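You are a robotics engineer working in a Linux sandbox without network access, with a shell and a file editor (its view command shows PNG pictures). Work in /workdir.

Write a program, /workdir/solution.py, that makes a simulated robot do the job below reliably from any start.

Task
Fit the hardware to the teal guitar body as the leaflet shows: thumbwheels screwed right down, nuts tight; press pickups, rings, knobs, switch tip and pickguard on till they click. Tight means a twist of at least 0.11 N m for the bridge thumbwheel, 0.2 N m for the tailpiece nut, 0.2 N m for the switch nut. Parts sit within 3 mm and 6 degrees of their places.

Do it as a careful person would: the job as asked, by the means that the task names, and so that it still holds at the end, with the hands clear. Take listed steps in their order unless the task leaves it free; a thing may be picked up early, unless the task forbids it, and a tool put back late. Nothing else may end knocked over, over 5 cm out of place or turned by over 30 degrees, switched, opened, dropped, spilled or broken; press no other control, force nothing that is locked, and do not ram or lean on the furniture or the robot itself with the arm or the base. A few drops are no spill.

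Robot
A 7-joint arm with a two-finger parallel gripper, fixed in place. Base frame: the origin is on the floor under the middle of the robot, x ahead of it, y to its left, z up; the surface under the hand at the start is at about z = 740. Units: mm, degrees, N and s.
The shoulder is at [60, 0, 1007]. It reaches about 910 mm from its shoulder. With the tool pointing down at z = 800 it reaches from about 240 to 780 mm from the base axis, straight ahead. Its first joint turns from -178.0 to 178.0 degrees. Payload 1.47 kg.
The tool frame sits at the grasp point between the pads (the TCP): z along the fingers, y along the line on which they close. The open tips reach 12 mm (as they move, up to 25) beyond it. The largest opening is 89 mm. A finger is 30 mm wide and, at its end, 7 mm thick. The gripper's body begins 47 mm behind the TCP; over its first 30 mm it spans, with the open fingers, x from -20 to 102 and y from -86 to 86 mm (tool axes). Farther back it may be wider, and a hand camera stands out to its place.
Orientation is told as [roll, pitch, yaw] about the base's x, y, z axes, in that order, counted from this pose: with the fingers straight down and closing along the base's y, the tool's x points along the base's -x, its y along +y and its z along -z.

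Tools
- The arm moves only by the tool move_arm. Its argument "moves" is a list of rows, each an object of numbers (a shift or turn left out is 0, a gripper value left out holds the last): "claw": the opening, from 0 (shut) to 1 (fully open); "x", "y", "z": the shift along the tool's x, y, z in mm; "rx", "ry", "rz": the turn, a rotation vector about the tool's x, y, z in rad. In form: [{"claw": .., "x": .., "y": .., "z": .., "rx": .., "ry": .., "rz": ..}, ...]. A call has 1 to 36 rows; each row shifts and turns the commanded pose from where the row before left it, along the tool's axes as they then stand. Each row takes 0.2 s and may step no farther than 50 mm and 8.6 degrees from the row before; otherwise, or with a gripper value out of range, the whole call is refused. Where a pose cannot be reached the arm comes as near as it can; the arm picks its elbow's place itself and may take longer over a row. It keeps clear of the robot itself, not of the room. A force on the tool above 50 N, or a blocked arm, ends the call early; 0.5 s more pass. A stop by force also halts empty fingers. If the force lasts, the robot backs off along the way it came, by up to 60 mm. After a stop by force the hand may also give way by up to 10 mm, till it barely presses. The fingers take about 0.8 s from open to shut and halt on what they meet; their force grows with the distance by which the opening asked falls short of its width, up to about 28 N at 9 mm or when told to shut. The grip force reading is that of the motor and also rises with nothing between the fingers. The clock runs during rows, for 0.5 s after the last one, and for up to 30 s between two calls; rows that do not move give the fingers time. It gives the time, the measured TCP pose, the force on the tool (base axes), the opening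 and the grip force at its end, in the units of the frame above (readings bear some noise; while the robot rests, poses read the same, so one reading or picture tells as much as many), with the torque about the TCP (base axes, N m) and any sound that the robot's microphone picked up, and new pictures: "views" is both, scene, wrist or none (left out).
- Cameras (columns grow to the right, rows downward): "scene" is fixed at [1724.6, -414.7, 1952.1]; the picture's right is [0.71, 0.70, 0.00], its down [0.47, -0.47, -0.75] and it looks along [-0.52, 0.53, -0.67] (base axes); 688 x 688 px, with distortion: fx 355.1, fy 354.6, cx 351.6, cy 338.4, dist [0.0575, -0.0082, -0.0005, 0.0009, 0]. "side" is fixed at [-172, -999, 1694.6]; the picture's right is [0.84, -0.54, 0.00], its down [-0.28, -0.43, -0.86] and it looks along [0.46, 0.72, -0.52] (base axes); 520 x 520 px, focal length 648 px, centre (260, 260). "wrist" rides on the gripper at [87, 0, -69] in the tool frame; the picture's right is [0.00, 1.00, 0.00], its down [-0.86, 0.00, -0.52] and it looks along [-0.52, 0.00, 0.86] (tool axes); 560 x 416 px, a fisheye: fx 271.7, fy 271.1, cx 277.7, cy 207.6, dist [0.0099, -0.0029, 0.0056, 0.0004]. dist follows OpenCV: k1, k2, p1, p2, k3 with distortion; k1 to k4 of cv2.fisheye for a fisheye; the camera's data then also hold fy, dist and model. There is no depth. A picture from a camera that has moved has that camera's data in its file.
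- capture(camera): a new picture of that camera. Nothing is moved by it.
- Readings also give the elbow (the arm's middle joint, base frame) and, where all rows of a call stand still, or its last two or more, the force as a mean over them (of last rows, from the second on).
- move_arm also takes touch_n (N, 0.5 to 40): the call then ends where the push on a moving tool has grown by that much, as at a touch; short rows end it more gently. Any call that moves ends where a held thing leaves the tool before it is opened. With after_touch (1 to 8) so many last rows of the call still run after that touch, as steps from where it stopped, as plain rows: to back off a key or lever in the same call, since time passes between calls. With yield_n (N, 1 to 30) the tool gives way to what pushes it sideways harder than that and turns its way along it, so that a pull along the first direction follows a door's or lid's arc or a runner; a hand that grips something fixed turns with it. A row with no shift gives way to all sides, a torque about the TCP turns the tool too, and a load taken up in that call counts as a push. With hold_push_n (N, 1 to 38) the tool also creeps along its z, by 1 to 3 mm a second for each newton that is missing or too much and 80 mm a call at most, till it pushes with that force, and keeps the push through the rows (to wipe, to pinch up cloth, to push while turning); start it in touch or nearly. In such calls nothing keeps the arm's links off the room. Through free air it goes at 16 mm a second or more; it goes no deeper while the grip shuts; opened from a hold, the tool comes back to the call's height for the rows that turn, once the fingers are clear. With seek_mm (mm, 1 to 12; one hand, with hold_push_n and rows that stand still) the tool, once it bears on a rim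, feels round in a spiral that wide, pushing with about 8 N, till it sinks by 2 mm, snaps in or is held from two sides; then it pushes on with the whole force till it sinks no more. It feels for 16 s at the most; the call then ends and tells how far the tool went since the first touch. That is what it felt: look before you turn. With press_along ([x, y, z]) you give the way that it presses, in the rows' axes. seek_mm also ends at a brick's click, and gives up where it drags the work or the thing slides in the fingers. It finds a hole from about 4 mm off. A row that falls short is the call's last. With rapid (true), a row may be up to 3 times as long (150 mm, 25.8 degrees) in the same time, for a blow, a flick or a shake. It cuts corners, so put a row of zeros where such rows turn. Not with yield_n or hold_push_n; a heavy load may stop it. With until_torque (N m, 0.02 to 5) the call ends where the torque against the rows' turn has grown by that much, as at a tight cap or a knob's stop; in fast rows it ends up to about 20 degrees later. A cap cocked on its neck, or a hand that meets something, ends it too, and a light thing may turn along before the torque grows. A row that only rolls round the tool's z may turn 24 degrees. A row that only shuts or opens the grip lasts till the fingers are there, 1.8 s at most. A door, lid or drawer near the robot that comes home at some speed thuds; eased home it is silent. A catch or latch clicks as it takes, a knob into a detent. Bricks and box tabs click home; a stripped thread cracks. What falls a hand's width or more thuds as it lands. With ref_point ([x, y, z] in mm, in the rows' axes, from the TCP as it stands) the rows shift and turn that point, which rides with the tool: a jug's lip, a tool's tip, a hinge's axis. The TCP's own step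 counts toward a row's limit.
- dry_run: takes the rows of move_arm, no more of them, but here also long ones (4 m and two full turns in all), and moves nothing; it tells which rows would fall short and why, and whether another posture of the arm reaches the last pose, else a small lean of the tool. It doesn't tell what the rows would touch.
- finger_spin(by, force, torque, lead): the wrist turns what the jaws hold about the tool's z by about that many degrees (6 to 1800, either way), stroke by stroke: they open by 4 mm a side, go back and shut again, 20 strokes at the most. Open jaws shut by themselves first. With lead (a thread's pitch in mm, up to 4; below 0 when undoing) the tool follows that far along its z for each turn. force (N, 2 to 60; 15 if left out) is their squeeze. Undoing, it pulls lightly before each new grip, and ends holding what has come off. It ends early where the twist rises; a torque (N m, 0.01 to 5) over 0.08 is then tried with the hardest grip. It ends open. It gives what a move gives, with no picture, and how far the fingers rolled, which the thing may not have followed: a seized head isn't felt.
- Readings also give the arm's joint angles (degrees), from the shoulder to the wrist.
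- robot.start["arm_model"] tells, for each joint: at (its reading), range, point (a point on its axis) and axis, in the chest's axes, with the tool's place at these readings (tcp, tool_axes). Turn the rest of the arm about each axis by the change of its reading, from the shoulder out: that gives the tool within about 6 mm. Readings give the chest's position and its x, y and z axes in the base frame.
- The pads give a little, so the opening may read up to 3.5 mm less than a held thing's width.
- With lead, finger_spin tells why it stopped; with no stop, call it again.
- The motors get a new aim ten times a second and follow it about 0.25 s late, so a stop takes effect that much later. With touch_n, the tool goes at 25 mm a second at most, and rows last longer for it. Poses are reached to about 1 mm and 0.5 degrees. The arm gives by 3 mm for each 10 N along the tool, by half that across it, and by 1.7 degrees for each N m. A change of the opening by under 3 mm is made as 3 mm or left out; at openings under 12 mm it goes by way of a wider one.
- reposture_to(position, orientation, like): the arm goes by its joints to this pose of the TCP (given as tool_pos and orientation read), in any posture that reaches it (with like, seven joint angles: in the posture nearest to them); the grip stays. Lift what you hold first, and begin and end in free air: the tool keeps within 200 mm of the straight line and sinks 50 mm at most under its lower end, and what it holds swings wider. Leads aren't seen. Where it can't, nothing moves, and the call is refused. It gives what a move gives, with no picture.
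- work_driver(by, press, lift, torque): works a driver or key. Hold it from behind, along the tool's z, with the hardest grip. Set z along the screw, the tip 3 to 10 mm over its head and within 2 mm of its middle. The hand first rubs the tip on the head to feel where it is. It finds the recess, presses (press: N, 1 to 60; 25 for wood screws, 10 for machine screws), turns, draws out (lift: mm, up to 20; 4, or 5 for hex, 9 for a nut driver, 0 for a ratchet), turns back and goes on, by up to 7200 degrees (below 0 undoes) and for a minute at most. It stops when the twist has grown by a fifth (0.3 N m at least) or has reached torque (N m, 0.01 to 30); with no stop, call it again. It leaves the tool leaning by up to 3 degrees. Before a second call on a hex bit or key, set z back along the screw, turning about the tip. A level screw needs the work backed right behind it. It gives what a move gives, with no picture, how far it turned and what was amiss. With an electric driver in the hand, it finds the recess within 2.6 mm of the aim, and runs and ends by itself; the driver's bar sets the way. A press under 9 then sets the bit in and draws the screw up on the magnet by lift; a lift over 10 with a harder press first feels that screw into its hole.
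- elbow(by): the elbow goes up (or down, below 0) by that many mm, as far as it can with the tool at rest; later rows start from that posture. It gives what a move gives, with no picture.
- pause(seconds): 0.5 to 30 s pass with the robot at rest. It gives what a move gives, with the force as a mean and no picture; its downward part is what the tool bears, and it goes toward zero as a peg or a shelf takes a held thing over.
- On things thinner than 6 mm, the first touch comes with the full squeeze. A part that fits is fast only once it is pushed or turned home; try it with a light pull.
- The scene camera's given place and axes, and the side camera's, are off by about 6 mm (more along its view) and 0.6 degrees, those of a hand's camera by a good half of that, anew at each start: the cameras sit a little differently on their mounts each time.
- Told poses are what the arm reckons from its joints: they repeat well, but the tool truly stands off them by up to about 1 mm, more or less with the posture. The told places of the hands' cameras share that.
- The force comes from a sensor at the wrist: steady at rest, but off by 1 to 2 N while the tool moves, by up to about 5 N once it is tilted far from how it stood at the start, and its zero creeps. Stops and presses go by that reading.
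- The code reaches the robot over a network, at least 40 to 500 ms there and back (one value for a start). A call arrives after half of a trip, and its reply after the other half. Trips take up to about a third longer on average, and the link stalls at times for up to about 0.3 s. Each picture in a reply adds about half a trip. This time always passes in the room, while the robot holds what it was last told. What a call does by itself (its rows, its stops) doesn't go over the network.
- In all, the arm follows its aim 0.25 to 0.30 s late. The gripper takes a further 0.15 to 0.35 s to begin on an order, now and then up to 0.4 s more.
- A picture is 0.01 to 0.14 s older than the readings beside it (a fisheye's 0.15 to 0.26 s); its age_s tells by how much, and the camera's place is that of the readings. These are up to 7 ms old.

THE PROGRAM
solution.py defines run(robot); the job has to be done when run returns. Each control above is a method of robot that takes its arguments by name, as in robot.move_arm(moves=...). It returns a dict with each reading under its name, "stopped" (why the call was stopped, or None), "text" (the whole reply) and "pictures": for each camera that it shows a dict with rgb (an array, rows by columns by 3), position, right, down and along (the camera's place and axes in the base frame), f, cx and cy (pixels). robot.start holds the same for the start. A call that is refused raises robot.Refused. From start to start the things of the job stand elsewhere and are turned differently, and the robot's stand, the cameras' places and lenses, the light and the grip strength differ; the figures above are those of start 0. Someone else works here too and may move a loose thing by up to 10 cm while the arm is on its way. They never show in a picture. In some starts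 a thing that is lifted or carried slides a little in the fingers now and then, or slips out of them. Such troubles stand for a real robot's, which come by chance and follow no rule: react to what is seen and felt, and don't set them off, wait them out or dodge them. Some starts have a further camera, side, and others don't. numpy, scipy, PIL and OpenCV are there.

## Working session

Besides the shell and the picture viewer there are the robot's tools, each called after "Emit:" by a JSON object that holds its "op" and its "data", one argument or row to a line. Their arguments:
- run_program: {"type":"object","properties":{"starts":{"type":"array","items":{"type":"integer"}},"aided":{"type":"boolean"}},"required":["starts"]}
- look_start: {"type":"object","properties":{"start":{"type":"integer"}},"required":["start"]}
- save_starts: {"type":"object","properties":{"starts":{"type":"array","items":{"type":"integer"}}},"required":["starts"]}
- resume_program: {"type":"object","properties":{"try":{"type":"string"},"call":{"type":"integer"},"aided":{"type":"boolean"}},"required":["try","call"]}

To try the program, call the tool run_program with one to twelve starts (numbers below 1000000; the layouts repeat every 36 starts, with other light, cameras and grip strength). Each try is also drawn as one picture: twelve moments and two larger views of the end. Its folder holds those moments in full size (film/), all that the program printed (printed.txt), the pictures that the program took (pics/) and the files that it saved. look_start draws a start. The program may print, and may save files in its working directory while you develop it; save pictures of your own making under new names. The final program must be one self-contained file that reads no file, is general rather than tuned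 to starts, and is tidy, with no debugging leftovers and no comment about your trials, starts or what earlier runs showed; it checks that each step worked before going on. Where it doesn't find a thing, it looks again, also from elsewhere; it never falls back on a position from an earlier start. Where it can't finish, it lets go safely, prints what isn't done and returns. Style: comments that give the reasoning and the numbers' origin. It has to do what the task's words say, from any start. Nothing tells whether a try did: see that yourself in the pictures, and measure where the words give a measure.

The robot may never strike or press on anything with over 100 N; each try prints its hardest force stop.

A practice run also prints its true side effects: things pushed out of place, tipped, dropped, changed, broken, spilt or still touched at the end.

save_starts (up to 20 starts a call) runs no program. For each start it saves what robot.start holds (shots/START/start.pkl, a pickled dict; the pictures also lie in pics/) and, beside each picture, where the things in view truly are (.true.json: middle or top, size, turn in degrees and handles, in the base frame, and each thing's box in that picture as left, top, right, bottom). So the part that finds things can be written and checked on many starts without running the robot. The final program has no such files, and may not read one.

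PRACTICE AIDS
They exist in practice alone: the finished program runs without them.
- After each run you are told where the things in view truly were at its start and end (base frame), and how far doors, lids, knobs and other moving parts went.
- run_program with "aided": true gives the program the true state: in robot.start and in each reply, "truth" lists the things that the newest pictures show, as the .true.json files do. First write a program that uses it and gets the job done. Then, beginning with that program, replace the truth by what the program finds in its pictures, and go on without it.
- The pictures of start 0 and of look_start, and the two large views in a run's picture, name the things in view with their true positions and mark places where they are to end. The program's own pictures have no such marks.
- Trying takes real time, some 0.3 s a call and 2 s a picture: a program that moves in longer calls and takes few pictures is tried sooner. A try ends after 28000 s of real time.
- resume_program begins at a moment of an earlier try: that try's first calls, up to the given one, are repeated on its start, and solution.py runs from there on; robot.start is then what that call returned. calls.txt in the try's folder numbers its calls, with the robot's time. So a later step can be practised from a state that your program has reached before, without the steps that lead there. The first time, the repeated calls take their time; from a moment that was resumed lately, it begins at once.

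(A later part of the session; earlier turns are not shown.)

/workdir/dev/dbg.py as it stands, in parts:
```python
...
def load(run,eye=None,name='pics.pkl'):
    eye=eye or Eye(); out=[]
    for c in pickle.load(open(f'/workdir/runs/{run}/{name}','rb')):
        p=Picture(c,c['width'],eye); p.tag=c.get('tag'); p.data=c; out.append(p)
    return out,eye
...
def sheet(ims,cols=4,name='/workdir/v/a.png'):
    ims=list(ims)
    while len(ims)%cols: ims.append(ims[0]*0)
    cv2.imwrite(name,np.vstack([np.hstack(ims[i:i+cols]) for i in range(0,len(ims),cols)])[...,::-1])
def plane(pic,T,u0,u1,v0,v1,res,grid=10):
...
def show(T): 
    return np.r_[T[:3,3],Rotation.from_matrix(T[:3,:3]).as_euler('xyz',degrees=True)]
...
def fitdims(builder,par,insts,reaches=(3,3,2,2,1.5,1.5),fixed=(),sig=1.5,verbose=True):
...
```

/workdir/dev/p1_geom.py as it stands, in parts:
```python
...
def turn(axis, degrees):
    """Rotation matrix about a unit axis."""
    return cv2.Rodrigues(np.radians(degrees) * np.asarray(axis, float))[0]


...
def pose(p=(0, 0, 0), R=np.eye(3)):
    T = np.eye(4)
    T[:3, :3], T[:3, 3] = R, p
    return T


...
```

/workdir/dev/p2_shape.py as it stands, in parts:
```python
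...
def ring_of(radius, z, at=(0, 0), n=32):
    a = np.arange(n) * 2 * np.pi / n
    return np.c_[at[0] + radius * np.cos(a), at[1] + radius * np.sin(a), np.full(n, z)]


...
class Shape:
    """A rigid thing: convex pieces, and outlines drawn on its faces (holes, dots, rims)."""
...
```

View /workdir/v/a.png

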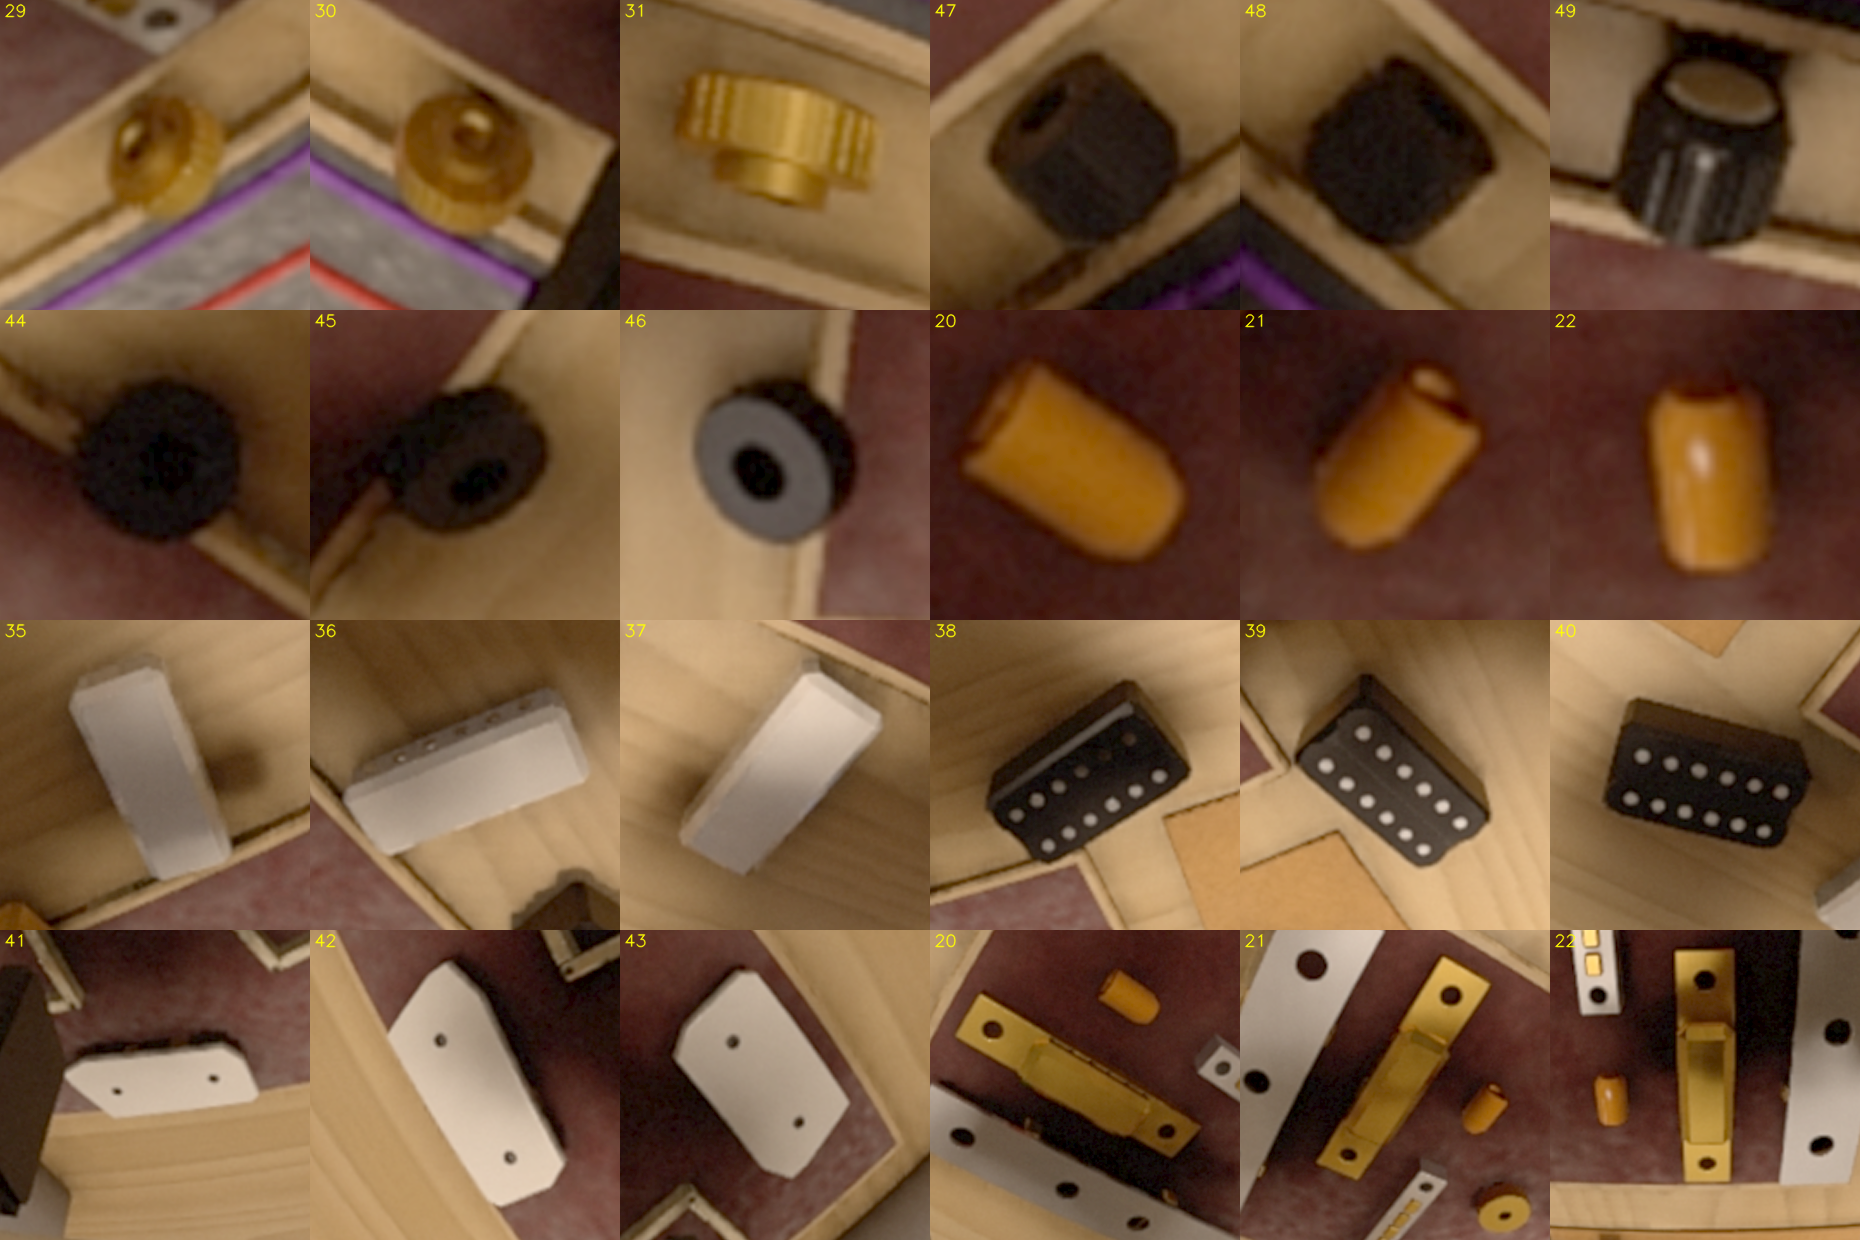

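```bash
cd /workdir && cat > /tmp/s.py <<'E'
import sys; sys.path.insert(0,'dev')
from dbg import *
p7,e7=load('007_start7'); T,e7.mount=pickle.load(open('/tmp/cal7.pkl','rb')); e7.mount[2,3]-=1.2
def two(s,d): return Shape(marks=[(ring_of(d/2,0,(x*s/2,0),12),Z) for x in (1,-1)])
ps=[p7[i] for i in (13,16,41,42,43)]
I=[[ps,pose((753,-428,765),turn(Z,90)),[5,5,5,.01,.01,3]]]
fitdims(two,dict(s=48,d=5),I,reaches=(8,6,4,3,2,2)); T=I[0][1]; print(show(T))
ims=[plane(p7[i],T,-60,60,-35,35,.2,10) for i in (41,42,43)]
V=[(-47,12),(-33,21),(34,17),(41,10),(41,-15),(34,-22),(-38,-22),(-47,5)]
for i in (41,42,43):
    im=plane(p7[i],T,-60,60,-35,35,.2,0); ims.append(im)
sheet(ims[:3],3)
im=plane(p7[43],T,-60,60,-35,35,.1,0).astype(int); m=(im[...,2]>140).astype('uint8')
c=max(cv2.findContours(m,0,1)[0],key=len); c=cv2.approxPolyDP(c,8,True)[:,0]*.1*(1,-1)+(-60,35); print(c)
def guard(**k):
    v=np.array([(k[f'x{i}'],k[f'y{i}']) for i in range(len(c))]); return Shape([np.r_[np.c_[v,np.zeros(len(v))],np.c_[v,np.full(len(v),-k['t'])]]],[(ring_of(2.4,0,(x*24,0),12),Z) for x in (1,-1)])
par={f'{a}{i}':c[i][j] for i in range(len(c)) for j,a in enumerate('xy')}; par['t']=3
fitdims(guard,par,I); print(show(I[0][1]))
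E
python3 /tmp/s.py
```

```text
s=48.18(0.69) d=4.22(0.50) q=0.56
[ 752.98 -424.85  763.12    0.     -0.     90.46]
[[-43.5  14.8]
 [-43.6   7.7]
 [-35.1 -20.1]
 [ 35.7 -20.8]
 [ 39.9 -16.8]
 [ 39.8   7.9]
 [ 38.4   9.9]
 [ 38.7   2.6]
 [ 36.9   0.2]
 [ 36.    0.6]
 [ 36.8   2.7]
 [ 33.5   2.7]
 [ 33.3   0.3]
 [ 32.6   1.4]
 [ 28.1   0.1]
 [ 24.4  -4. ]
 [ 25.6  -4.4]
 [ 24.9  -5.4]
 [ 18.3  -5.8]
 [ 12.9  -9.1]
 [ 10.5  -8.9]
 [  9.7 -11.1]
 [  1.5 -12.2]
 [  0.3 -10.8]
 [ -4.  -11.8]
 [ -5.3 -10.7]
 [ -7.1 -13.1]
 [-15.9  -9.5]
 [-16.6  -7.9]
 [-18.5  -8.4]
 [-20.2  -6.6]
 [-27.2  -5.4]
 [-24.7  -3.9]
 [-28.8  -0.1]
 [-29.5  -2.1]
 [-31.5  -0.7]
 [-30.6   0.1]
 [-34.2   1.4]
 [-35.1   4. ]
 [-41.1   6. ]
 [-42.3   9.2]
 [-41.5  15.6]]
x0=-44.25(0.74) y0=14.79(1.47) x1=-44.02(0.66) y1=7.69(1.38) x2=-35.55(0.65) y2=-20.41(0.58) x3=35.53(0.84) y3=-21.29(0.50) x4=40.78(0.49) y4=-16.71(0.79) x5=40.96(0.47) y5=7.99(1.18) x6=39.17(0.89) y6=11.00(0.90) x7=38.70(1.50) y7=2.60(1.50) x8=36.90(1.50) y8=0.20(1.50) x9=36.00(1.50) y9=0.60(1.50) x10=36.80(1.50) y10=2.70(1.50) x11=33.50(1.50) y11=2.70(1.50) x12=33.30(1.50) y12=0.30(1.50) x13=32.60(1.50) y13=1.40(1.50) x14=28.10(1.50) y14=0.10(1.50) x15=24.40(1.50) y15=-4.00(1.50) x16=25.60(1.50) y16=-4.40(1.50) x17=24.90(1.50) y17=-5.40(1.50) x18=18.30(1.50) y18=-5.80(1.50) x19=12.90(1.50) y19=-9.10(1.50) x20=10.50(1.50) y20=-8.90(1.50) x21=9.70(1.50) y21=-11.10(1.50) x22=1.50(1.50) y22=-12.20(1.50) x23=0.30(1.50) y23=-10.80(1.50) x24=-4.00(1.50) y24=-11.80(1.50) x25=-5.30(1.50) y25=-10.70(1.50) x26=-7.10(1.50) y26=-13.10(1.50) x27=-15.90(1.50) y27=-9.50(1.50) x28=-16.60(1.50) y28=-7.90(1.50) x29=-18.50(1.50) y29=-8.40(1.50) x30=-20.20(1.50) y30=-6.60(1.50) x31=-27.20(1.50) y31=-5.40(1.50) x32=-24.70(1.50) y32=-3.90(1.50) x33=-28.80(1.50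) y33=-0.10(1.50) x34=-29.50(1.50) y34=-2.10(1.50) x35=-31.50(1.50) y35=-0.70(1.50) x36=-30.60(1.50) y36=0.10(1.50) x37=-34.20(1.50) y37=1.40(1.50) x38=-35.10(1.50) y38=4.00(1.50) x39=-41.10(1.50) y39=6.00(1.50) x40=-42.30(1.50) y40=9.20(1.50) x41=-41.49(1.50) y41=15.65(1.03) t=1.27(0.52) q=0.83
[ 753.55 -424.87  761.96    0.      0.     91.04]
```

View /workdir/v/a.png

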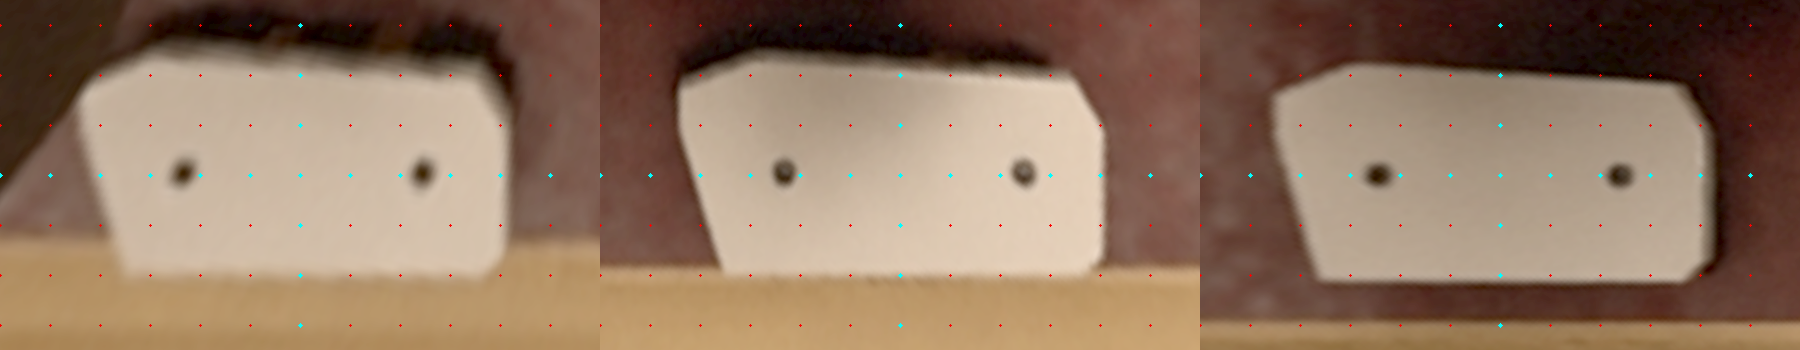

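```bash
cd /workdir; ls; ls dev runs; cat dev/core0.py; cat dev/p1_geom.py
```

```text
dev
pics
runs
shots
solution.py
start0
v
dev:
__pycache__
cam.py
core0.py
dbg.py
p1_geom.py
p2_shape.py
p3_pic.py

runs:
003_start3
004_start0
005_start8
006_start8
007_start2
007_start7
import numpy as np, pickle, os, time
from scipy.spatial.transform import Rotation as Rot
np.set_printoptions(precision=2,suppress=True,linewidth=160)
R0=np.diag([-1.,1,-1])
def rot(v): return Rot.from_rotvec(v).as_matrix()
def rotd(ax,deg): return rot(np.radians(deg)*np.array(ax,float))
def logr(R): return Rot.from_matrix(R).as_rotvec()
def pose(p=(0,0,0),R=np.eye(3)):
    T=np.eye(4); T[:3,:3]=R; T[:3,3]=p; return T
def rpy(a,b,c): return Rot.from_euler('xyz',[a,b,c],degrees=True).as_matrix()@R0
def tool(yaw,tilt=0):
    "tilt>0: camera side up"
    return rotd((0,0,1),yaw)@R0@rotd((0,1,0),tilt)
class Arm:
    def __init__(s,robot):
        s.robot=robot; s.last=robot.start; m=robot.start['arm_model']
        s.P=np.array(m['point'])+robot.start['chest position']; s.A=np.array(m['axis']); s.A/=np.linalg.norm(s.A,axis=1)[:,None]
        s.at=np.array(m['at']); s.lim=np.array(m['range'])
        s.T0=pose(np.array(m['tcp'])+robot.start['chest position'],Rot.from_matrix(np.array(m['tool_axes']).T).as_matrix())
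        s.log=[]
    def fk(s,q):
        R=np.eye(3); t=np.zeros(3); pts=[]; axs=[]
        for p,a,d in zip(s.P,s.A,np.radians(q-s.at)):
            pts.append(R@p+t); axs.append(R@a)
            Q=rot(a*d); t=t+R@(p-Q@p); R=R@Q
        return pose(t,R)@s.T0,np.array(pts),np.array(axs)
    def ik(s,T):
        w=T[:3,3]-247*T[:3,2]
        az=np.degrees(np.arctan2(w[1],w[0]-60))
        q=np.array([az,20,0,90,0,70,0.])
        E=s.fk(q)[0]; q[6]=np.degrees(np.arctan2(T[:3,0]@E[:3,1],T[:3,0]@E[:3,0]))
        for it in range(60):
            E,pts,axs=s.fk(q)
            e=np.r_[T[:3,3]-E[:3,3],300*logr(T[:3,:3]@E[:3,:3].T)]
            if np.linalg.norm(e)<0.05: break
            J=np.r_[np.cross(axs,E[:3,3]-pts).T,300*axs.T]; J[:,2]*=0.3
            d=J.T@np.linalg.solve(J@J.T+100*np.eye(6),e); d[2]*=0.3
            d=np.degrees(d); q=q+d*min(1,15/np.abs(d).max())
            q[3]=max(q[3],12)
        else: return None
        q[6]=(q[6]+180)%360-180
        if (q<s.lim[:,0]).any() or (q>s.lim[:,1]).any(): return None
        return q
    @property
    def T(s): return pose(s.last['tool_pos'],rpy(*s.last['orientation']))
    @property
    def q(s): return np.array(s.last['joint angles'])
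    def call(s,name,**kw):
        s.last=getattr(s.robot,name)(**kw); s.log.append(s.last); return s.last
    def rows(s,T0,T1,step=45,turn=8):
        rv=logr(T0[:3,:3].T@T1[:3,:3]); dp=T1[:3,3]-T0[:3,3]
        n=int(max(1,np.ceil(np.linalg.norm(dp)/step),np.ceil(np.degrees(np.linalg.norm(rv))/turn)))
        return [dict(zip(('x','y','z','rx','ry','rz'),map(float,np.r_[(T0[:3,:3]@rot(rv*k/n)).T@dp/n,rv/n]))) for k in range(n)]
    def line(s,T,step=45,still=1,claw=None,**kw):
        rows=s.rows(s.T,T,step)+[{} for _ in range(still)]
        if claw is not None: rows[0]['claw']=float(claw/89)
        while len(rows)>36:
            s.call('move_arm',moves=rows[:36]); rows=rows[36:]
        return s.call('move_arm',moves=rows,**kw)
    def jump(s,T):
        q=s.ik(T)
        if q is None: raise ValueError('no ik')
        o=Rot.from_matrix(T[:3,:3]@R0.T).as_euler('xyz',degrees=True)
        s.call('reposture_to',position=[float(v) for v in T[:3,3]],orientation=[float(v) for v in o],like=[float(v) for v in q])
        return q
    def err(s,T): return np.r_[s.T[:3,3]-T[:3,3],np.degrees(logr(s.T[:3,:3]@T[:3,:3].T))]
    def grip(s,w):
        return s.call('move_arm',moves=[{'claw':float(np.clip(w/89,0,1))}])
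    def snap(s):
        r=s.robot.capture(camera='wrist'); c=r['pictures']['wrist']; c['T']=s.T; c['width']=s.last['grip_width']; s.log.append(r); return c
CAM=np.array([87,0,-69.]); 
def view(P,yaw,dist,tilt=0,off=0):
    "tool pose whose camera has P at dist, off degrees below the picture's middle"
    R=tool(yaw,tilt); a=np.radians(31.2+off); d=np.array([-np.sin(a),0,np.cos(a)])
    return pose(np.array(P,float)-R@(CAM+dist*d),R)
import numpy as np
import cv2
from scipy import ndimage
from scipy.spatial import ConvexHull
from scipy.spatial.transform import Rotation

X, Y, Z = np.eye(3)


def turn(axis, degrees):
    """Rotation matrix about a unit axis."""
    return cv2.Rodrigues(np.radians(degrees) * np.asarray(axis, float))[0]


def rotvec(R):
    return Rotation.from_matrix(R).as_rotvec()


def pose(p=(0, 0, 0), R=np.eye(3)):
    T = np.eye(4)
    T[:3, :3], T[:3, 3] = R, p
    return T


def inv(T):
    return pose(-T[:3, :3].T @ T[:3, 3], T[:3, :3].T)


def apply(T, points):
    return np.asarray(points, float) @ T[:3, :3].T + T[:3, 3]


def shifted(T, by):
    """The pose moved by a vector of the base frame."""
    return pose(T[:3, 3] + by, T[:3, :3])


def unit(v):
    return v / np.maximum(np.linalg.norm(v, axis=-1, keepdims=True), 1e-9)


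def angle(a, b):
    return float(np.degrees(np.arccos(np.clip(unit(a) @ unit(b), -1, 1))))


def align(a, b):
    """The smallest rotation that takes direction a to direction b."""
    axis = np.cross(a, b)
    if np.linalg.norm(axis) < 1e-6:
        axis = np.cross(a, X if abs(a[0]) < 0.7 else Y)
    return turn(unit(axis), angle(a, b))


def nudged(T, step):
    """The pose shifted by step[:3] and turned about its own origin by step[3:] (rad)."""
    return pose(T[:3, 3] + step[:3], cv2.Rodrigues(np.array(step[3:6], float))[0] @ T[:3, :3])


def gap(A, B):
    """Distance (mm) and angle (degrees) between two poses."""
    return np.linalg.norm(A[:3, 3] - B[:3, 3]), np.degrees(np.linalg.norm(rotvec(A[:3, :3].T @ B[:3, :3])))
```

```bash
cd /workdir; cat dev/p2_shape.py dev/p3_pic.py dev/dbg.py dev/cam.py; cat solution.py
```

```text
from p1_geom import *


def ring_of(radius, z, at=(0, 0), n=32):
    a = np.arange(n) * 2 * np.pi / n
    return np.c_[at[0] + radius * np.cos(a), at[1] + radius * np.sin(a), np.full(n, z)]


def rect(w, l, z, at=(0, 0), cut=0.0):
    """Corners of a w by l rectangle at height z; `cut` chamfers them."""
    a, b = w / 2, l / 2
    half = [(a, cut - b), (a, b - cut), (a - cut, b), (cut - a, b)] if cut else [(a, -b), (a, b)]
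    xy = np.r_[half, -np.array(half)] + at
    return np.c_[xy, np.full(len(xy), z)]


def block(w, l, z0, z1, at=(0, 0), cut=0.0):
    return np.r_[rect(w, l, z0, at, cut), rect(w, l, z1, at, cut)]


def rod(diameter, z0, z1, at=(0, 0)):
    return np.r_[ring_of(diameter / 2, z0, at), ring_of(diameter / 2, z1, at)]


class Solid:
    """A convex piece, kept as its corners, face planes and edges."""

    def __init__(self, corners):
        hull = ConvexHull(corners)
        self.corners = corners[hull.vertices]
        self.planes = np.unique(hull.equations.round(5), axis=0)
        self.middle = (corners.min(0) + corners.max(0)) / 2
        self.radius = np.linalg.norm(corners - self.middle, axis=1).max()
        self.edges = []
        normals = hull.equations[:, :3]
        for i, (face, neighbours) in enumerate(zip(hull.simplices, hull.neighbors)):
            for k, j in enumerate(neighbours):
                if j > i and normals[i] @ normals[j] < 0.9999:
                    a, b = corners[np.delete(face, k)]
                    self.edges.append((a, b, normals[i], normals[j]))

    def depth(self, points):
        """How far points lie inside (below 0: about that far outside)."""
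        return -(points @ self.planes[:, :3].T + self.planes[:, 3]).max(-1)

    def hides(self, points, eye, margin=-0.15):
        """Whether the piece, grown by `margin`, lies between the points and the eye."""
        rays = eye - points
        t = np.clip(((self.middle - points) * rays).sum(1) / (rays * rays).sum(1), 0, 1)
        near = np.linalg.norm(points + t[:, None] * rays - self.middle, axis=1) < self.radius + 2 * abs(margin)
        height = points[near] @ self.planes[:, :3].T + self.planes[:, 3] - margin
        rate = rays[near] @ self.planes[:, :3].T
        cross = -height / np.where(np.abs(rate) < 1e-9, 1e-9, rate)
        enter = np.where(rate < -1e-9, cross, 0).max(1)
        leave = np.where(rate < -1e-9, 1, cross).min(1)
        near[near] = np.maximum(enter, 0) < np.minimum(leave, 1)
        return near


class Shape:
    """A rigid thing: convex pieces, and outlines drawn on its faces (holes, dots, rims)."""

    def __init__(self, pieces=(), marks=(), step=2.0):
        self.solids = [Solid(np.asarray(p, float)) for p in pieces]
        edges = [e + (e[2] @ e[3] < 0.85,) for s in self.solids for e in s.edges]
        for line, normal in marks:
            edges += [(a, b, normal, normal, True) for a, b in zip(line, np.roll(line, -1, 0))]
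        rows = []
        for a, b, n1, n2, sharp in edges:
            length = np.linalg.norm(b - a)
            count = max(1, round(length / step))
            for k in range(count):
                rows.append(np.r_[a + (b - a) * (k + 0.5) / count, (b - a) / count, n1, n2, sharp])
        rows = np.array(rows)
        self.points, self.spans, self.side1, self.side2 = np.split(rows[:, :12], 4, axis=1)
        self.sharp = rows[:, 12] > 0

    def hides(self, points, eye, margin=-0.15):
        hidden = np.zeros(len(points), bool)
        for solid in self.solids:
            hidden |= solid.hides(points, eye, margin)
        return hidden

    def seen_from(self, eye):
        """Indices of the edge samples that show: creases, marks and the silhouette."""
        rays = unit(eye - self.points)
        f1, f2 = (rays * self.side1).sum(1), (rays * self.side2).sum(1)
        index = np.flatnonzero(np.where(self.sharp, np.maximum(f1, f2) > 0.1, f1 * f2 < 0))
        return index[~self.hides(self.points[index], eye)]
from p2_shape import *

# The wrist camera on the tool, as the robot tells it: 31.14 degrees in from the tool's z.
MOUNT = pose((86.66, 0, -69.38), turn(Y, -31.14) @ np.c_[Y, -X, Z])


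class Eye:
    """Where the wrist camera truly sits on the tool."""

    def __init__(self):
        self.mount = MOUNT.copy()


class Picture:
    def __init__(self, data, width, eye):
        told = pose(data["position"], Rotation.from_matrix(np.c_[data["right"], data["down"], data["along"]]).as_matrix())
        self.tool = told @ inv(MOUNT)
        self.eye, self.width, self.rgb = eye, width, data["rgb"]
        self.focal = np.array([data["f"], data["fy"]])
        self.centre = np.array([data["cx"], data["cy"]])
        self.dist = data["dist"]
        self.soft = cv2.GaussianBlur(np.sqrt(self.rgb.astype(np.float32) + 6), (0, 0), 0.6)

    @property
    def camera(self):
        return self.tool @ self.eye.mount

    def project(self, points):
        q = apply(inv(self.camera), points)
        r = np.maximum(np.hypot(q[..., 0], q[..., 1]), 1e-9)
        t = np.arctan2(r, q[..., 2])
        k, t2 = self.dist, t * t
        bent = t * (1 + t2 * (k[0] + t2 * (k[1] + t2 * (k[2] + t2 * k[3]))))
        return self.centre + self.focal * q[..., :2] * (bent / r)[..., None]

    def rays(self, pixels):
        xy = (np.asarray(pixels, float) - self.centre) / self.focal
        bent = np.maximum(np.hypot(xy[..., 0], xy[..., 1]), 1e-9)
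        t, k = bent, self.dist
        for _ in range(6):
            t2 = t * t
            t = bent / (1 + t2 * (k[0] + t2 * (k[1] + t2 * (k[2] + t2 * k[3]))))
        return np.concatenate([xy * (np.sin(t) / bent)[..., None], np.cos(t)[..., None]], -1) @ self.camera[:3, :3].T

    def sample(self, image, pixels):
        flat = pixels.reshape(-1, 2).astype(np.float32)
        count = len(flat)
        flat = np.resize(flat, (count // 1024 + 1, 1024, 2))
        out = cv2.remap(image, flat, None, cv2.INTER_LINEAR, borderMode=cv2.BORDER_REPLICATE)
        return out.reshape((-1,) + image.shape[2:])[:count].reshape(pixels.shape[:-1] + image.shape[2:])

    def clear(self, points, pixels):
        """Whether points lie in the frame and are not behind the hand."""
        u, v = pixels[..., 0], pixels[..., 1]
        ok = (u > 6) & (u < 553) & (v > 6) & (v < 362) & (np.hypot(u - 278, v - 208) < 285)
        ok &= ~((v > 245) & (np.abs(u - 278) > 85))
        return ok


def edge_terms(pic, shape, T, reach, others=()):
    """Looks for each visible model edge along its normal, up to `reach` px away."""
    eye = pic.camera[:3, 3]
    index = shape.seen_from(apply(inv(T), eye))
    points, spans = apply(T, shape.points[index]), shape.spans[index] @ T[:3, :3].T
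    pixels = pic.project(points)
    keep = pic.clear(points, pixels)
    for other, where in others:
        keep[keep] = ~other.hides(apply(inv(where), points[keep]), apply(inv(where), eye))
    points, spans, pixels, index = points[keep], spans[keep], pixels[keep], index[keep]
    if len(points) == 0:
        return None
    slope = (pic.project(points[:, None] + 0.1 * np.eye(3)) - pixels[:, None]) / 0.1
    along = np.einsum("ni,nij->nj", spans, slope)
    length = np.linalg.norm(along, axis=1)
    normal = unit(along)[:, ::-1] * (1, -1)
    offsets = np.arange(-reach - 1.5, reach + 1.51, 0.5)
    smear = unit(along) * np.clip(length, 2, 6)[:, None]
    grid = (pixels[:, None, None] + offsets[None, :, None, None] * normal[:, None, None]
            + np.array([-0.4, 0, 0.4])[None, None, :, None] * smear[:, None, None])
    profile = pic.sample(pic.soft, grid).mean(2)
    step = profile[:, 3:] - profile[:, :-3]
    strength = np.linalg.norm(step, axis=2) / 1.5
    offsets = offsets[:-3] + 0.75
    mid = strength[:, 1:-1]
    peak = (mid >= strength[:, :-2]) & (mid > strength[:, 2:])
    merit = peak * mid / (mid + 1.0) * np.exp(-0.5 * (offsets[1:-1] / (0.7 * reach)) ** 2)
    best = merit.argmax(1) + 1
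    rows = np.arange(len(best))
    a, b, c = (strength[rows, best + k] for k in (-1, 0, 1))
    miss = offsets[best] + 0.25 * np.clip((a - c) / np.minimum(a - 2 * b + c, -1e-6), -2, 2)
    found = (merit.max(1) > 0) * b * b / (b * b + 0.35 ** 2)
    return dict(points=points, pull=np.einsum("nij,nj->ni", slope, normal), miss=miss, found=found,
                size=np.minimum(length, 5) / 3, pixels=pixels, normal=normal, index=index)


def fit(pics, shape, T, reaches=(6, 4, 3, 2, 2), sigma=(20, 20, 20, 20, 20, 20), others=(), eye=None, prior=None):
    """Gauss-Newton fit of a pose to the edges in the pictures."""
    prior = T if prior is None else prior
    stiff = 1 / (np.array(sigma, float) * np.r_[1, 1, 1, np.radians([1, 1, 1])]) ** 2
    for reach in reaches:
        rows, miss, weight, size = [], [], [], []
        for pic in pics:
            e = edge_terms(pic, shape, T, reach, others)
            if e is None:
                continue
            row = np.c_[e["pull"], np.cross(e["points"] - T[:3, 3], e["pull"])]
            if eye:
                R = pic.tool[:3, :3]
                row = np.c_[row, -e["pull"] @ R, -np.cross(e["points"] - pic.camera[:3, 3], e["pull"]) @ R]
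            rows.append(row), miss.append(e["miss"]), weight.append(e["found"]), size.append(e["size"])
        if not rows:
            return T, 0.0
        J, miss, weight, size = (np.concatenate(a) for a in (rows, miss, weight, size))
        hold = np.r_[stiff, [1 / 4.0 ** 2] * 3, [1 / np.radians(0.5) ** 2] * 3][:J.shape[1]]
        back = np.r_[prior[:3, 3] - T[:3, 3], rotvec(prior[:3, :3] @ T[:3, :3].T)]
        if eye:
            back = np.r_[back, MOUNT[:3, 3] - eye.mount[:3, 3], rotvec(MOUNT[:3, :3] @ eye.mount[:3, :3].T)]
        step = np.zeros(J.shape[1])
        for scale in (0.6, 0.45, 0.3, 0.3):
            w = weight * size / (1 + ((miss - J @ step) / (scale * reach)) ** 2) ** 2
            step = np.linalg.solve((J.T * w) @ J + np.diag(hold), (J.T * w) @ miss + hold * back)
        T = nudged(T, step[:6])
        if eye:
            eye.mount = nudged(eye.mount, step[6:])
    quality = (weight * size * np.exp(-0.5 * ((miss - J @ step) / 0.8) ** 2)).sum() / size.sum()
    return T, quality
import pickle, numpy as np, cv2
from p3_pic import *
np.set_printoptions(precision=2,suppress=True,linewidth=170)
def load(run,eye=None,name='pics.pkl'):
    eye=eye or Eye(); out=[]
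    for c in pickle.load(open(f'/workdir/runs/{run}/{name}','rb')):
        p=Picture(c,c['width'],eye); p.tag=c.get('tag'); p.data=c; out.append(p)
    return out,eye
def lift(im): return np.clip((im/255.)**0.6*270,0,255).astype('uint8')
def draw(pic,items,centre=None,r=None,out=460,text='',dots=True):
    if centre is None: centre=items[0][1][:3,3]
    u,v=pic.project(np.array(centre,float)); 
    if r is None: r=1.15*max(np.abs(pic.project(apply(T,s.points))-(u,v)).max() for s,T in items[:1])+4
    k=out/(2*r); M=np.array([[1/k,0,u-r],[0,1/k,v-r]])
    im=lift(cv2.warpAffine(pic.rgb,M,(out,out),flags=cv2.INTER_CUBIC|cv2.WARP_INVERSE_MAP))
    for s,T in items:
        e=edge_terms(pic,s,T,2)
        if e is None or not dots: continue
        for p,m,f in zip(e['pixels'],e['miss'],e['found']):
            col=(0,255,0) if abs(m)<.8 and f>.5 else (255,0,0)
            q=(p-(u-r,v-r))*k; cv2.circle(im,(int(q[0]*8),int(q[1]*8)),8,col,-1,cv2.LINE_AA,3)
    cv2.putText(im,str(text),(4,16),0,.55,(255,255,0),1,cv2.LINE_AA)
    return im
def sheet(ims,cols=4,name='/workdir/v/a.png'):
    ims=list(ims)
    while len(ims)%cols: ims.append(ims[0]*0)
    cv2.imwrite(name,np.vstack([np.hstack(ims[i:i+cols]) for i in range(0,len(ims),cols)])[...,::-1])
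def plane(pic,T,u0,u1,v0,v1,res,grid=10):
    "picture on the xy plane of T; x right, y up"
    xs=np.arange(u0,u1,res); ys=np.arange(v1,v0,-res)
    P=apply(T,np.stack(np.broadcast_arrays(xs[None,:],ys[:,None],0.),-1))
    im=lift(cv2.remap(pic.rgb,pic.project(P).astype(np.float32),None,cv2.INTER_CUBIC))
    if grid:
        for x in np.arange(np.ceil(u0/grid)*grid,u1,grid):
            for y in np.arange(np.ceil(v0/grid)*grid,v1,grid):
                cv2.circle(im,(int(round((x-u0)/res)),int(round((v1-y)/res))),2 if x==0 or y==0 else 1,(0,255,255) if x==0 or y==0 else (255,0,0),-1)
    return im
def show(T): 
    return np.r_[T[:3,3],Rotation.from_matrix(T[:3,:3]).as_euler('xyz',degrees=True)]
from scipy.spatial import cKDTree
def fitdims(builder,par,insts,reaches=(3,3,2,2,1.5,1.5),fixed=(),sig=1.5,verbose=True):
    "insts: list of [pics,T,sigma6]; poses are updated in place"
    par=dict(par); names=[k for k in par if k not in fixed]; p0=np.array([par[k] for k in names],float); n=len(names)
    for reach in reaches:
        s=builder(**par); D=[]
        for k in names:
            s2=builder(**{**par,k:par[k]+0.013}); nn=cKDTree(s2.points).query(s.points)[1]
            d=(s2.points[nn]-s.points)/0.013; d[np.linalg.norm(d,axis=1)>6]=0; D.append(d)
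        D=np.array(D); rows=[];miss=[];w0=[]; hold=[np.full(n,1/sig**2)]
        for j,(pics,T,sg) in enumerate(insts):
            hold.append(1/(np.array(sg,float)*np.r_[1,1,1,np.radians([1,1,1])])**2)
            for pic in pics:
                e=edge_terms(pic,s,T,reach)
                if e is None: continue
                r=np.zeros((len(e['miss']),n+6*len(insts)))
                r[:,:n]=np.einsum('kni,ni->nk',D[:,e['index']],e['pull']@T[:3,:3])
                r[:,n+6*j:n+6*j+6]=np.c_[e['pull'],np.cross(e['points']-T[:3,3],e['pull'])]
                rows.append(r);miss.append(e['miss']);w0.append(e['found']*e['size'])
        J,miss,w0=map(np.concatenate,(rows,miss,w0)); hold=np.concatenate(hold); step=np.zeros(J.shape[1])
        back=np.zeros(J.shape[1]); back[:n]=p0-[par[k] for k in names]
        for sc in (.6,.5,.4,.4):
            w=w0/(1+((miss-J@step)/(sc*reach))**2)**2
            H=(J.T*w)@J+np.diag(hold); step=np.linalg.solve(H,(J.T*w)@miss+hold*back)
        for i,k in enumerate(names): par[k]+=step[i]
        for j,it in enumerate(insts): it[1]=nudged(it[1],step[n+6*j:n+6*j+6])
    sd=np.sqrt(np.diag(np.linalg.inv(H)))[:n]
    if verbose: print(' '.join(f'{k}={par[k]:.2f}({e:.2f})' for k,e in zip(names,sd)),'q=%.2f'%((w0*np.exp(-.5*(miss/.8)**2)).sum()/w0.sum()))
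    return par
import numpy as np, cv2, pickle, json
def rays(c,uv):
    uv=np.asarray(uv,float).reshape(-1,2)
    x=(uv[:,0]-c['cx'])/c['f']; y=(uv[:,1]-c['cy'])/c.get('fy',c['f'])
    m=c.get('model')
    if m=='fisheye':
        td=np.hypot(x,y); t=td.copy(); k=c['dist']
        for _ in range(8):
            t2=t*t; t=td/(1+t2*(k[0]+t2*(k[1]+t2*(k[2]+t2*k[3]))))
        s=np.sin(t)/np.maximum(td,1e-9); d=np.c_[x*s,y*s,np.cos(t)]
    elif m=='radial':
        p=cv2.undistortPoints(np.c_[x,y].reshape(-1,1,2),np.eye(3),np.array(c['dist'],float)).reshape(-1,2); d=np.c_[p,np.ones(len(p))]
    else: d=np.c_[x,y,np.ones(len(x))]
    d=d@np.array([c['right'],c['down'],c['along']]); return d/np.linalg.norm(d,axis=1)[:,None]
def proj(c,P):
    P=np.asarray(P,float); sh=P.shape[:-1]; P=P.reshape(-1,3)
    q=(P-np.array(c['position']))@np.array([c['right'],c['down'],c['along']]).T
    m=c.get('model')
    if m=='fisheye':
        r=np.hypot(q[:,0],q[:,1]); t=np.arctan2(r,q[:,2]); k=c['dist']; t2=t*t
        s=t*(1+t2*(k[0]+t2*(k[1]+t2*(k[2]+t2*k[3]))))/np.maximum(r,1e-9); x=q[:,0]*s; y=q[:,1]*s
    else:
        x=q[:,0]/q[:,2]; y=q[:,1]/q[:,2]
        if m=='radial':
            k=c['dist']; r2=x*x+y*y; g=1+k[0]*r2+k[1]*r2*r2+k[4]*r2**3
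            x,y=x*g+2*k[2]*x*y+k[3]*(r2+2*x*x), y*g+k[2]*(r2+2*y*y)+2*k[3]*x*y
    return np.stack([c['cx']+c['f']*x,c['cy']+c.get('fy',c['f'])*y],-1).reshape(*sh,2)
def onz(c,uv,z):
    d=rays(c,uv); p=np.array(c['position']); return p+d*((z-p[2])/d[:,2])[:,None]
def ortho(c,x0,x1,y0,y1,z,res):
    # picture: up = +x, left = +y
    xs=np.arange(x1,x0,-res); ys=np.arange(y1,y0,-res)
    P=np.stack(np.broadcast_arrays(xs[:,None],ys[None,:],z),-1)
    uv=proj(c,P).astype(np.float32)
    return cv2.remap(c['rgb'],uv[...,0],uv[...,1],cv2.INTER_CUBIC)
import sys; sys.path.insert(0,'/workdir/dev')
from core0 import *
def run(robot):
    a=Arm(robot); pics=[]; tr=robot.start['truth']
    def look(T,tag):
        q=a.ik(T)
        if q is None: return False
        up=a.T.copy(); up[2,3]=max(up[2,3],900); U=T.copy(); U[2,3]=max(U[2,3],900)
        if a.T[2,3]<890: a.line(up,still=0)
        try: a.jump(U)
        except robot.Refused as e: print('refused',tag,e); return False
        if U[2,3]>T[2,3]: a.line(T,still=2)
        else: a.call('pause',seconds=.5)
        c=a.snap(); c['tag']=tag; pics.append(c); return True
    b=np.array(tr[0]['centre']); b[2]=784
    for yaw,tilt,dy in [(90,0,0),(-90,0,20),(180,0,0),(30,0,40),(90,30,-30),(-90,30,60),(-140,0,50)]:
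        look(view(b+(-20,dy,0),yaw,190,tilt,-15 if tilt==0 else 0),'cal')
    for s in (1,-1):
        for p,yaw,tilt in [((430,350,1000),0,0),((600,340,1000),180,10),((560,250,1000),90*s,10),((520,400,1000),-90*s,10),((560,300,980),0,25)]:
            look(pose((p[0],p[1]*s,p[2]),tool(yaw,tilt)),'survey')
    pl=np.array([t['centre'] for t in tr if t['name']=='control plate'][0])
    items=[(t['name'],np.array(t['centre'])) for t in tr[1:]]+[('guard',pl+(-8,-695,0))]
    done=[]
    for n,p in items:
        if any(np.linalg.norm(p-d)<45 for d in done): continue
        done.append(p); az=np.degrees(np.arctan2(p[1],p[0]-60)); k=0
        for yaw,tilt,off in [(az+15,0,0),(az+100,0,0),(az-110,0,0),(az-15,35,0),(az+50,25,0),(az-55,25,0)]:
            if k<3 and look(view(p,yaw,175 if abs(p[1]-b[1])>290 else 205,tilt,off),n): k+=1
    T=pose((400,0,900),tool(90)); a.jump(T)
    for w in (89,70,50,38,30,22,12,0):
        a.grip(w); a.call('pause',seconds=.5); c=a.snap(); c['tag']='fingers'; pics.append(c); w0=a.last['grip_width']
        T[2,3]=772; a.line(T); r=a.call('move_arm',moves=[{'z':2.}]*14,touch_n=2); z=a.T[2,3]; a.call('pause',seconds=.5)
        print(w,w0,'touch',z,r['stopped'],r['force'],a.T[2,3],a.last['mean force'] if 'mean force' in a.last else a.last['force'])
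        T[2,3]=850; a.line(T)
    print(r['text'])
    pickle.dump(pics,open('pics.pkl','wb')); pickle.dump(tr,open('truth.pkl','wb'))
```

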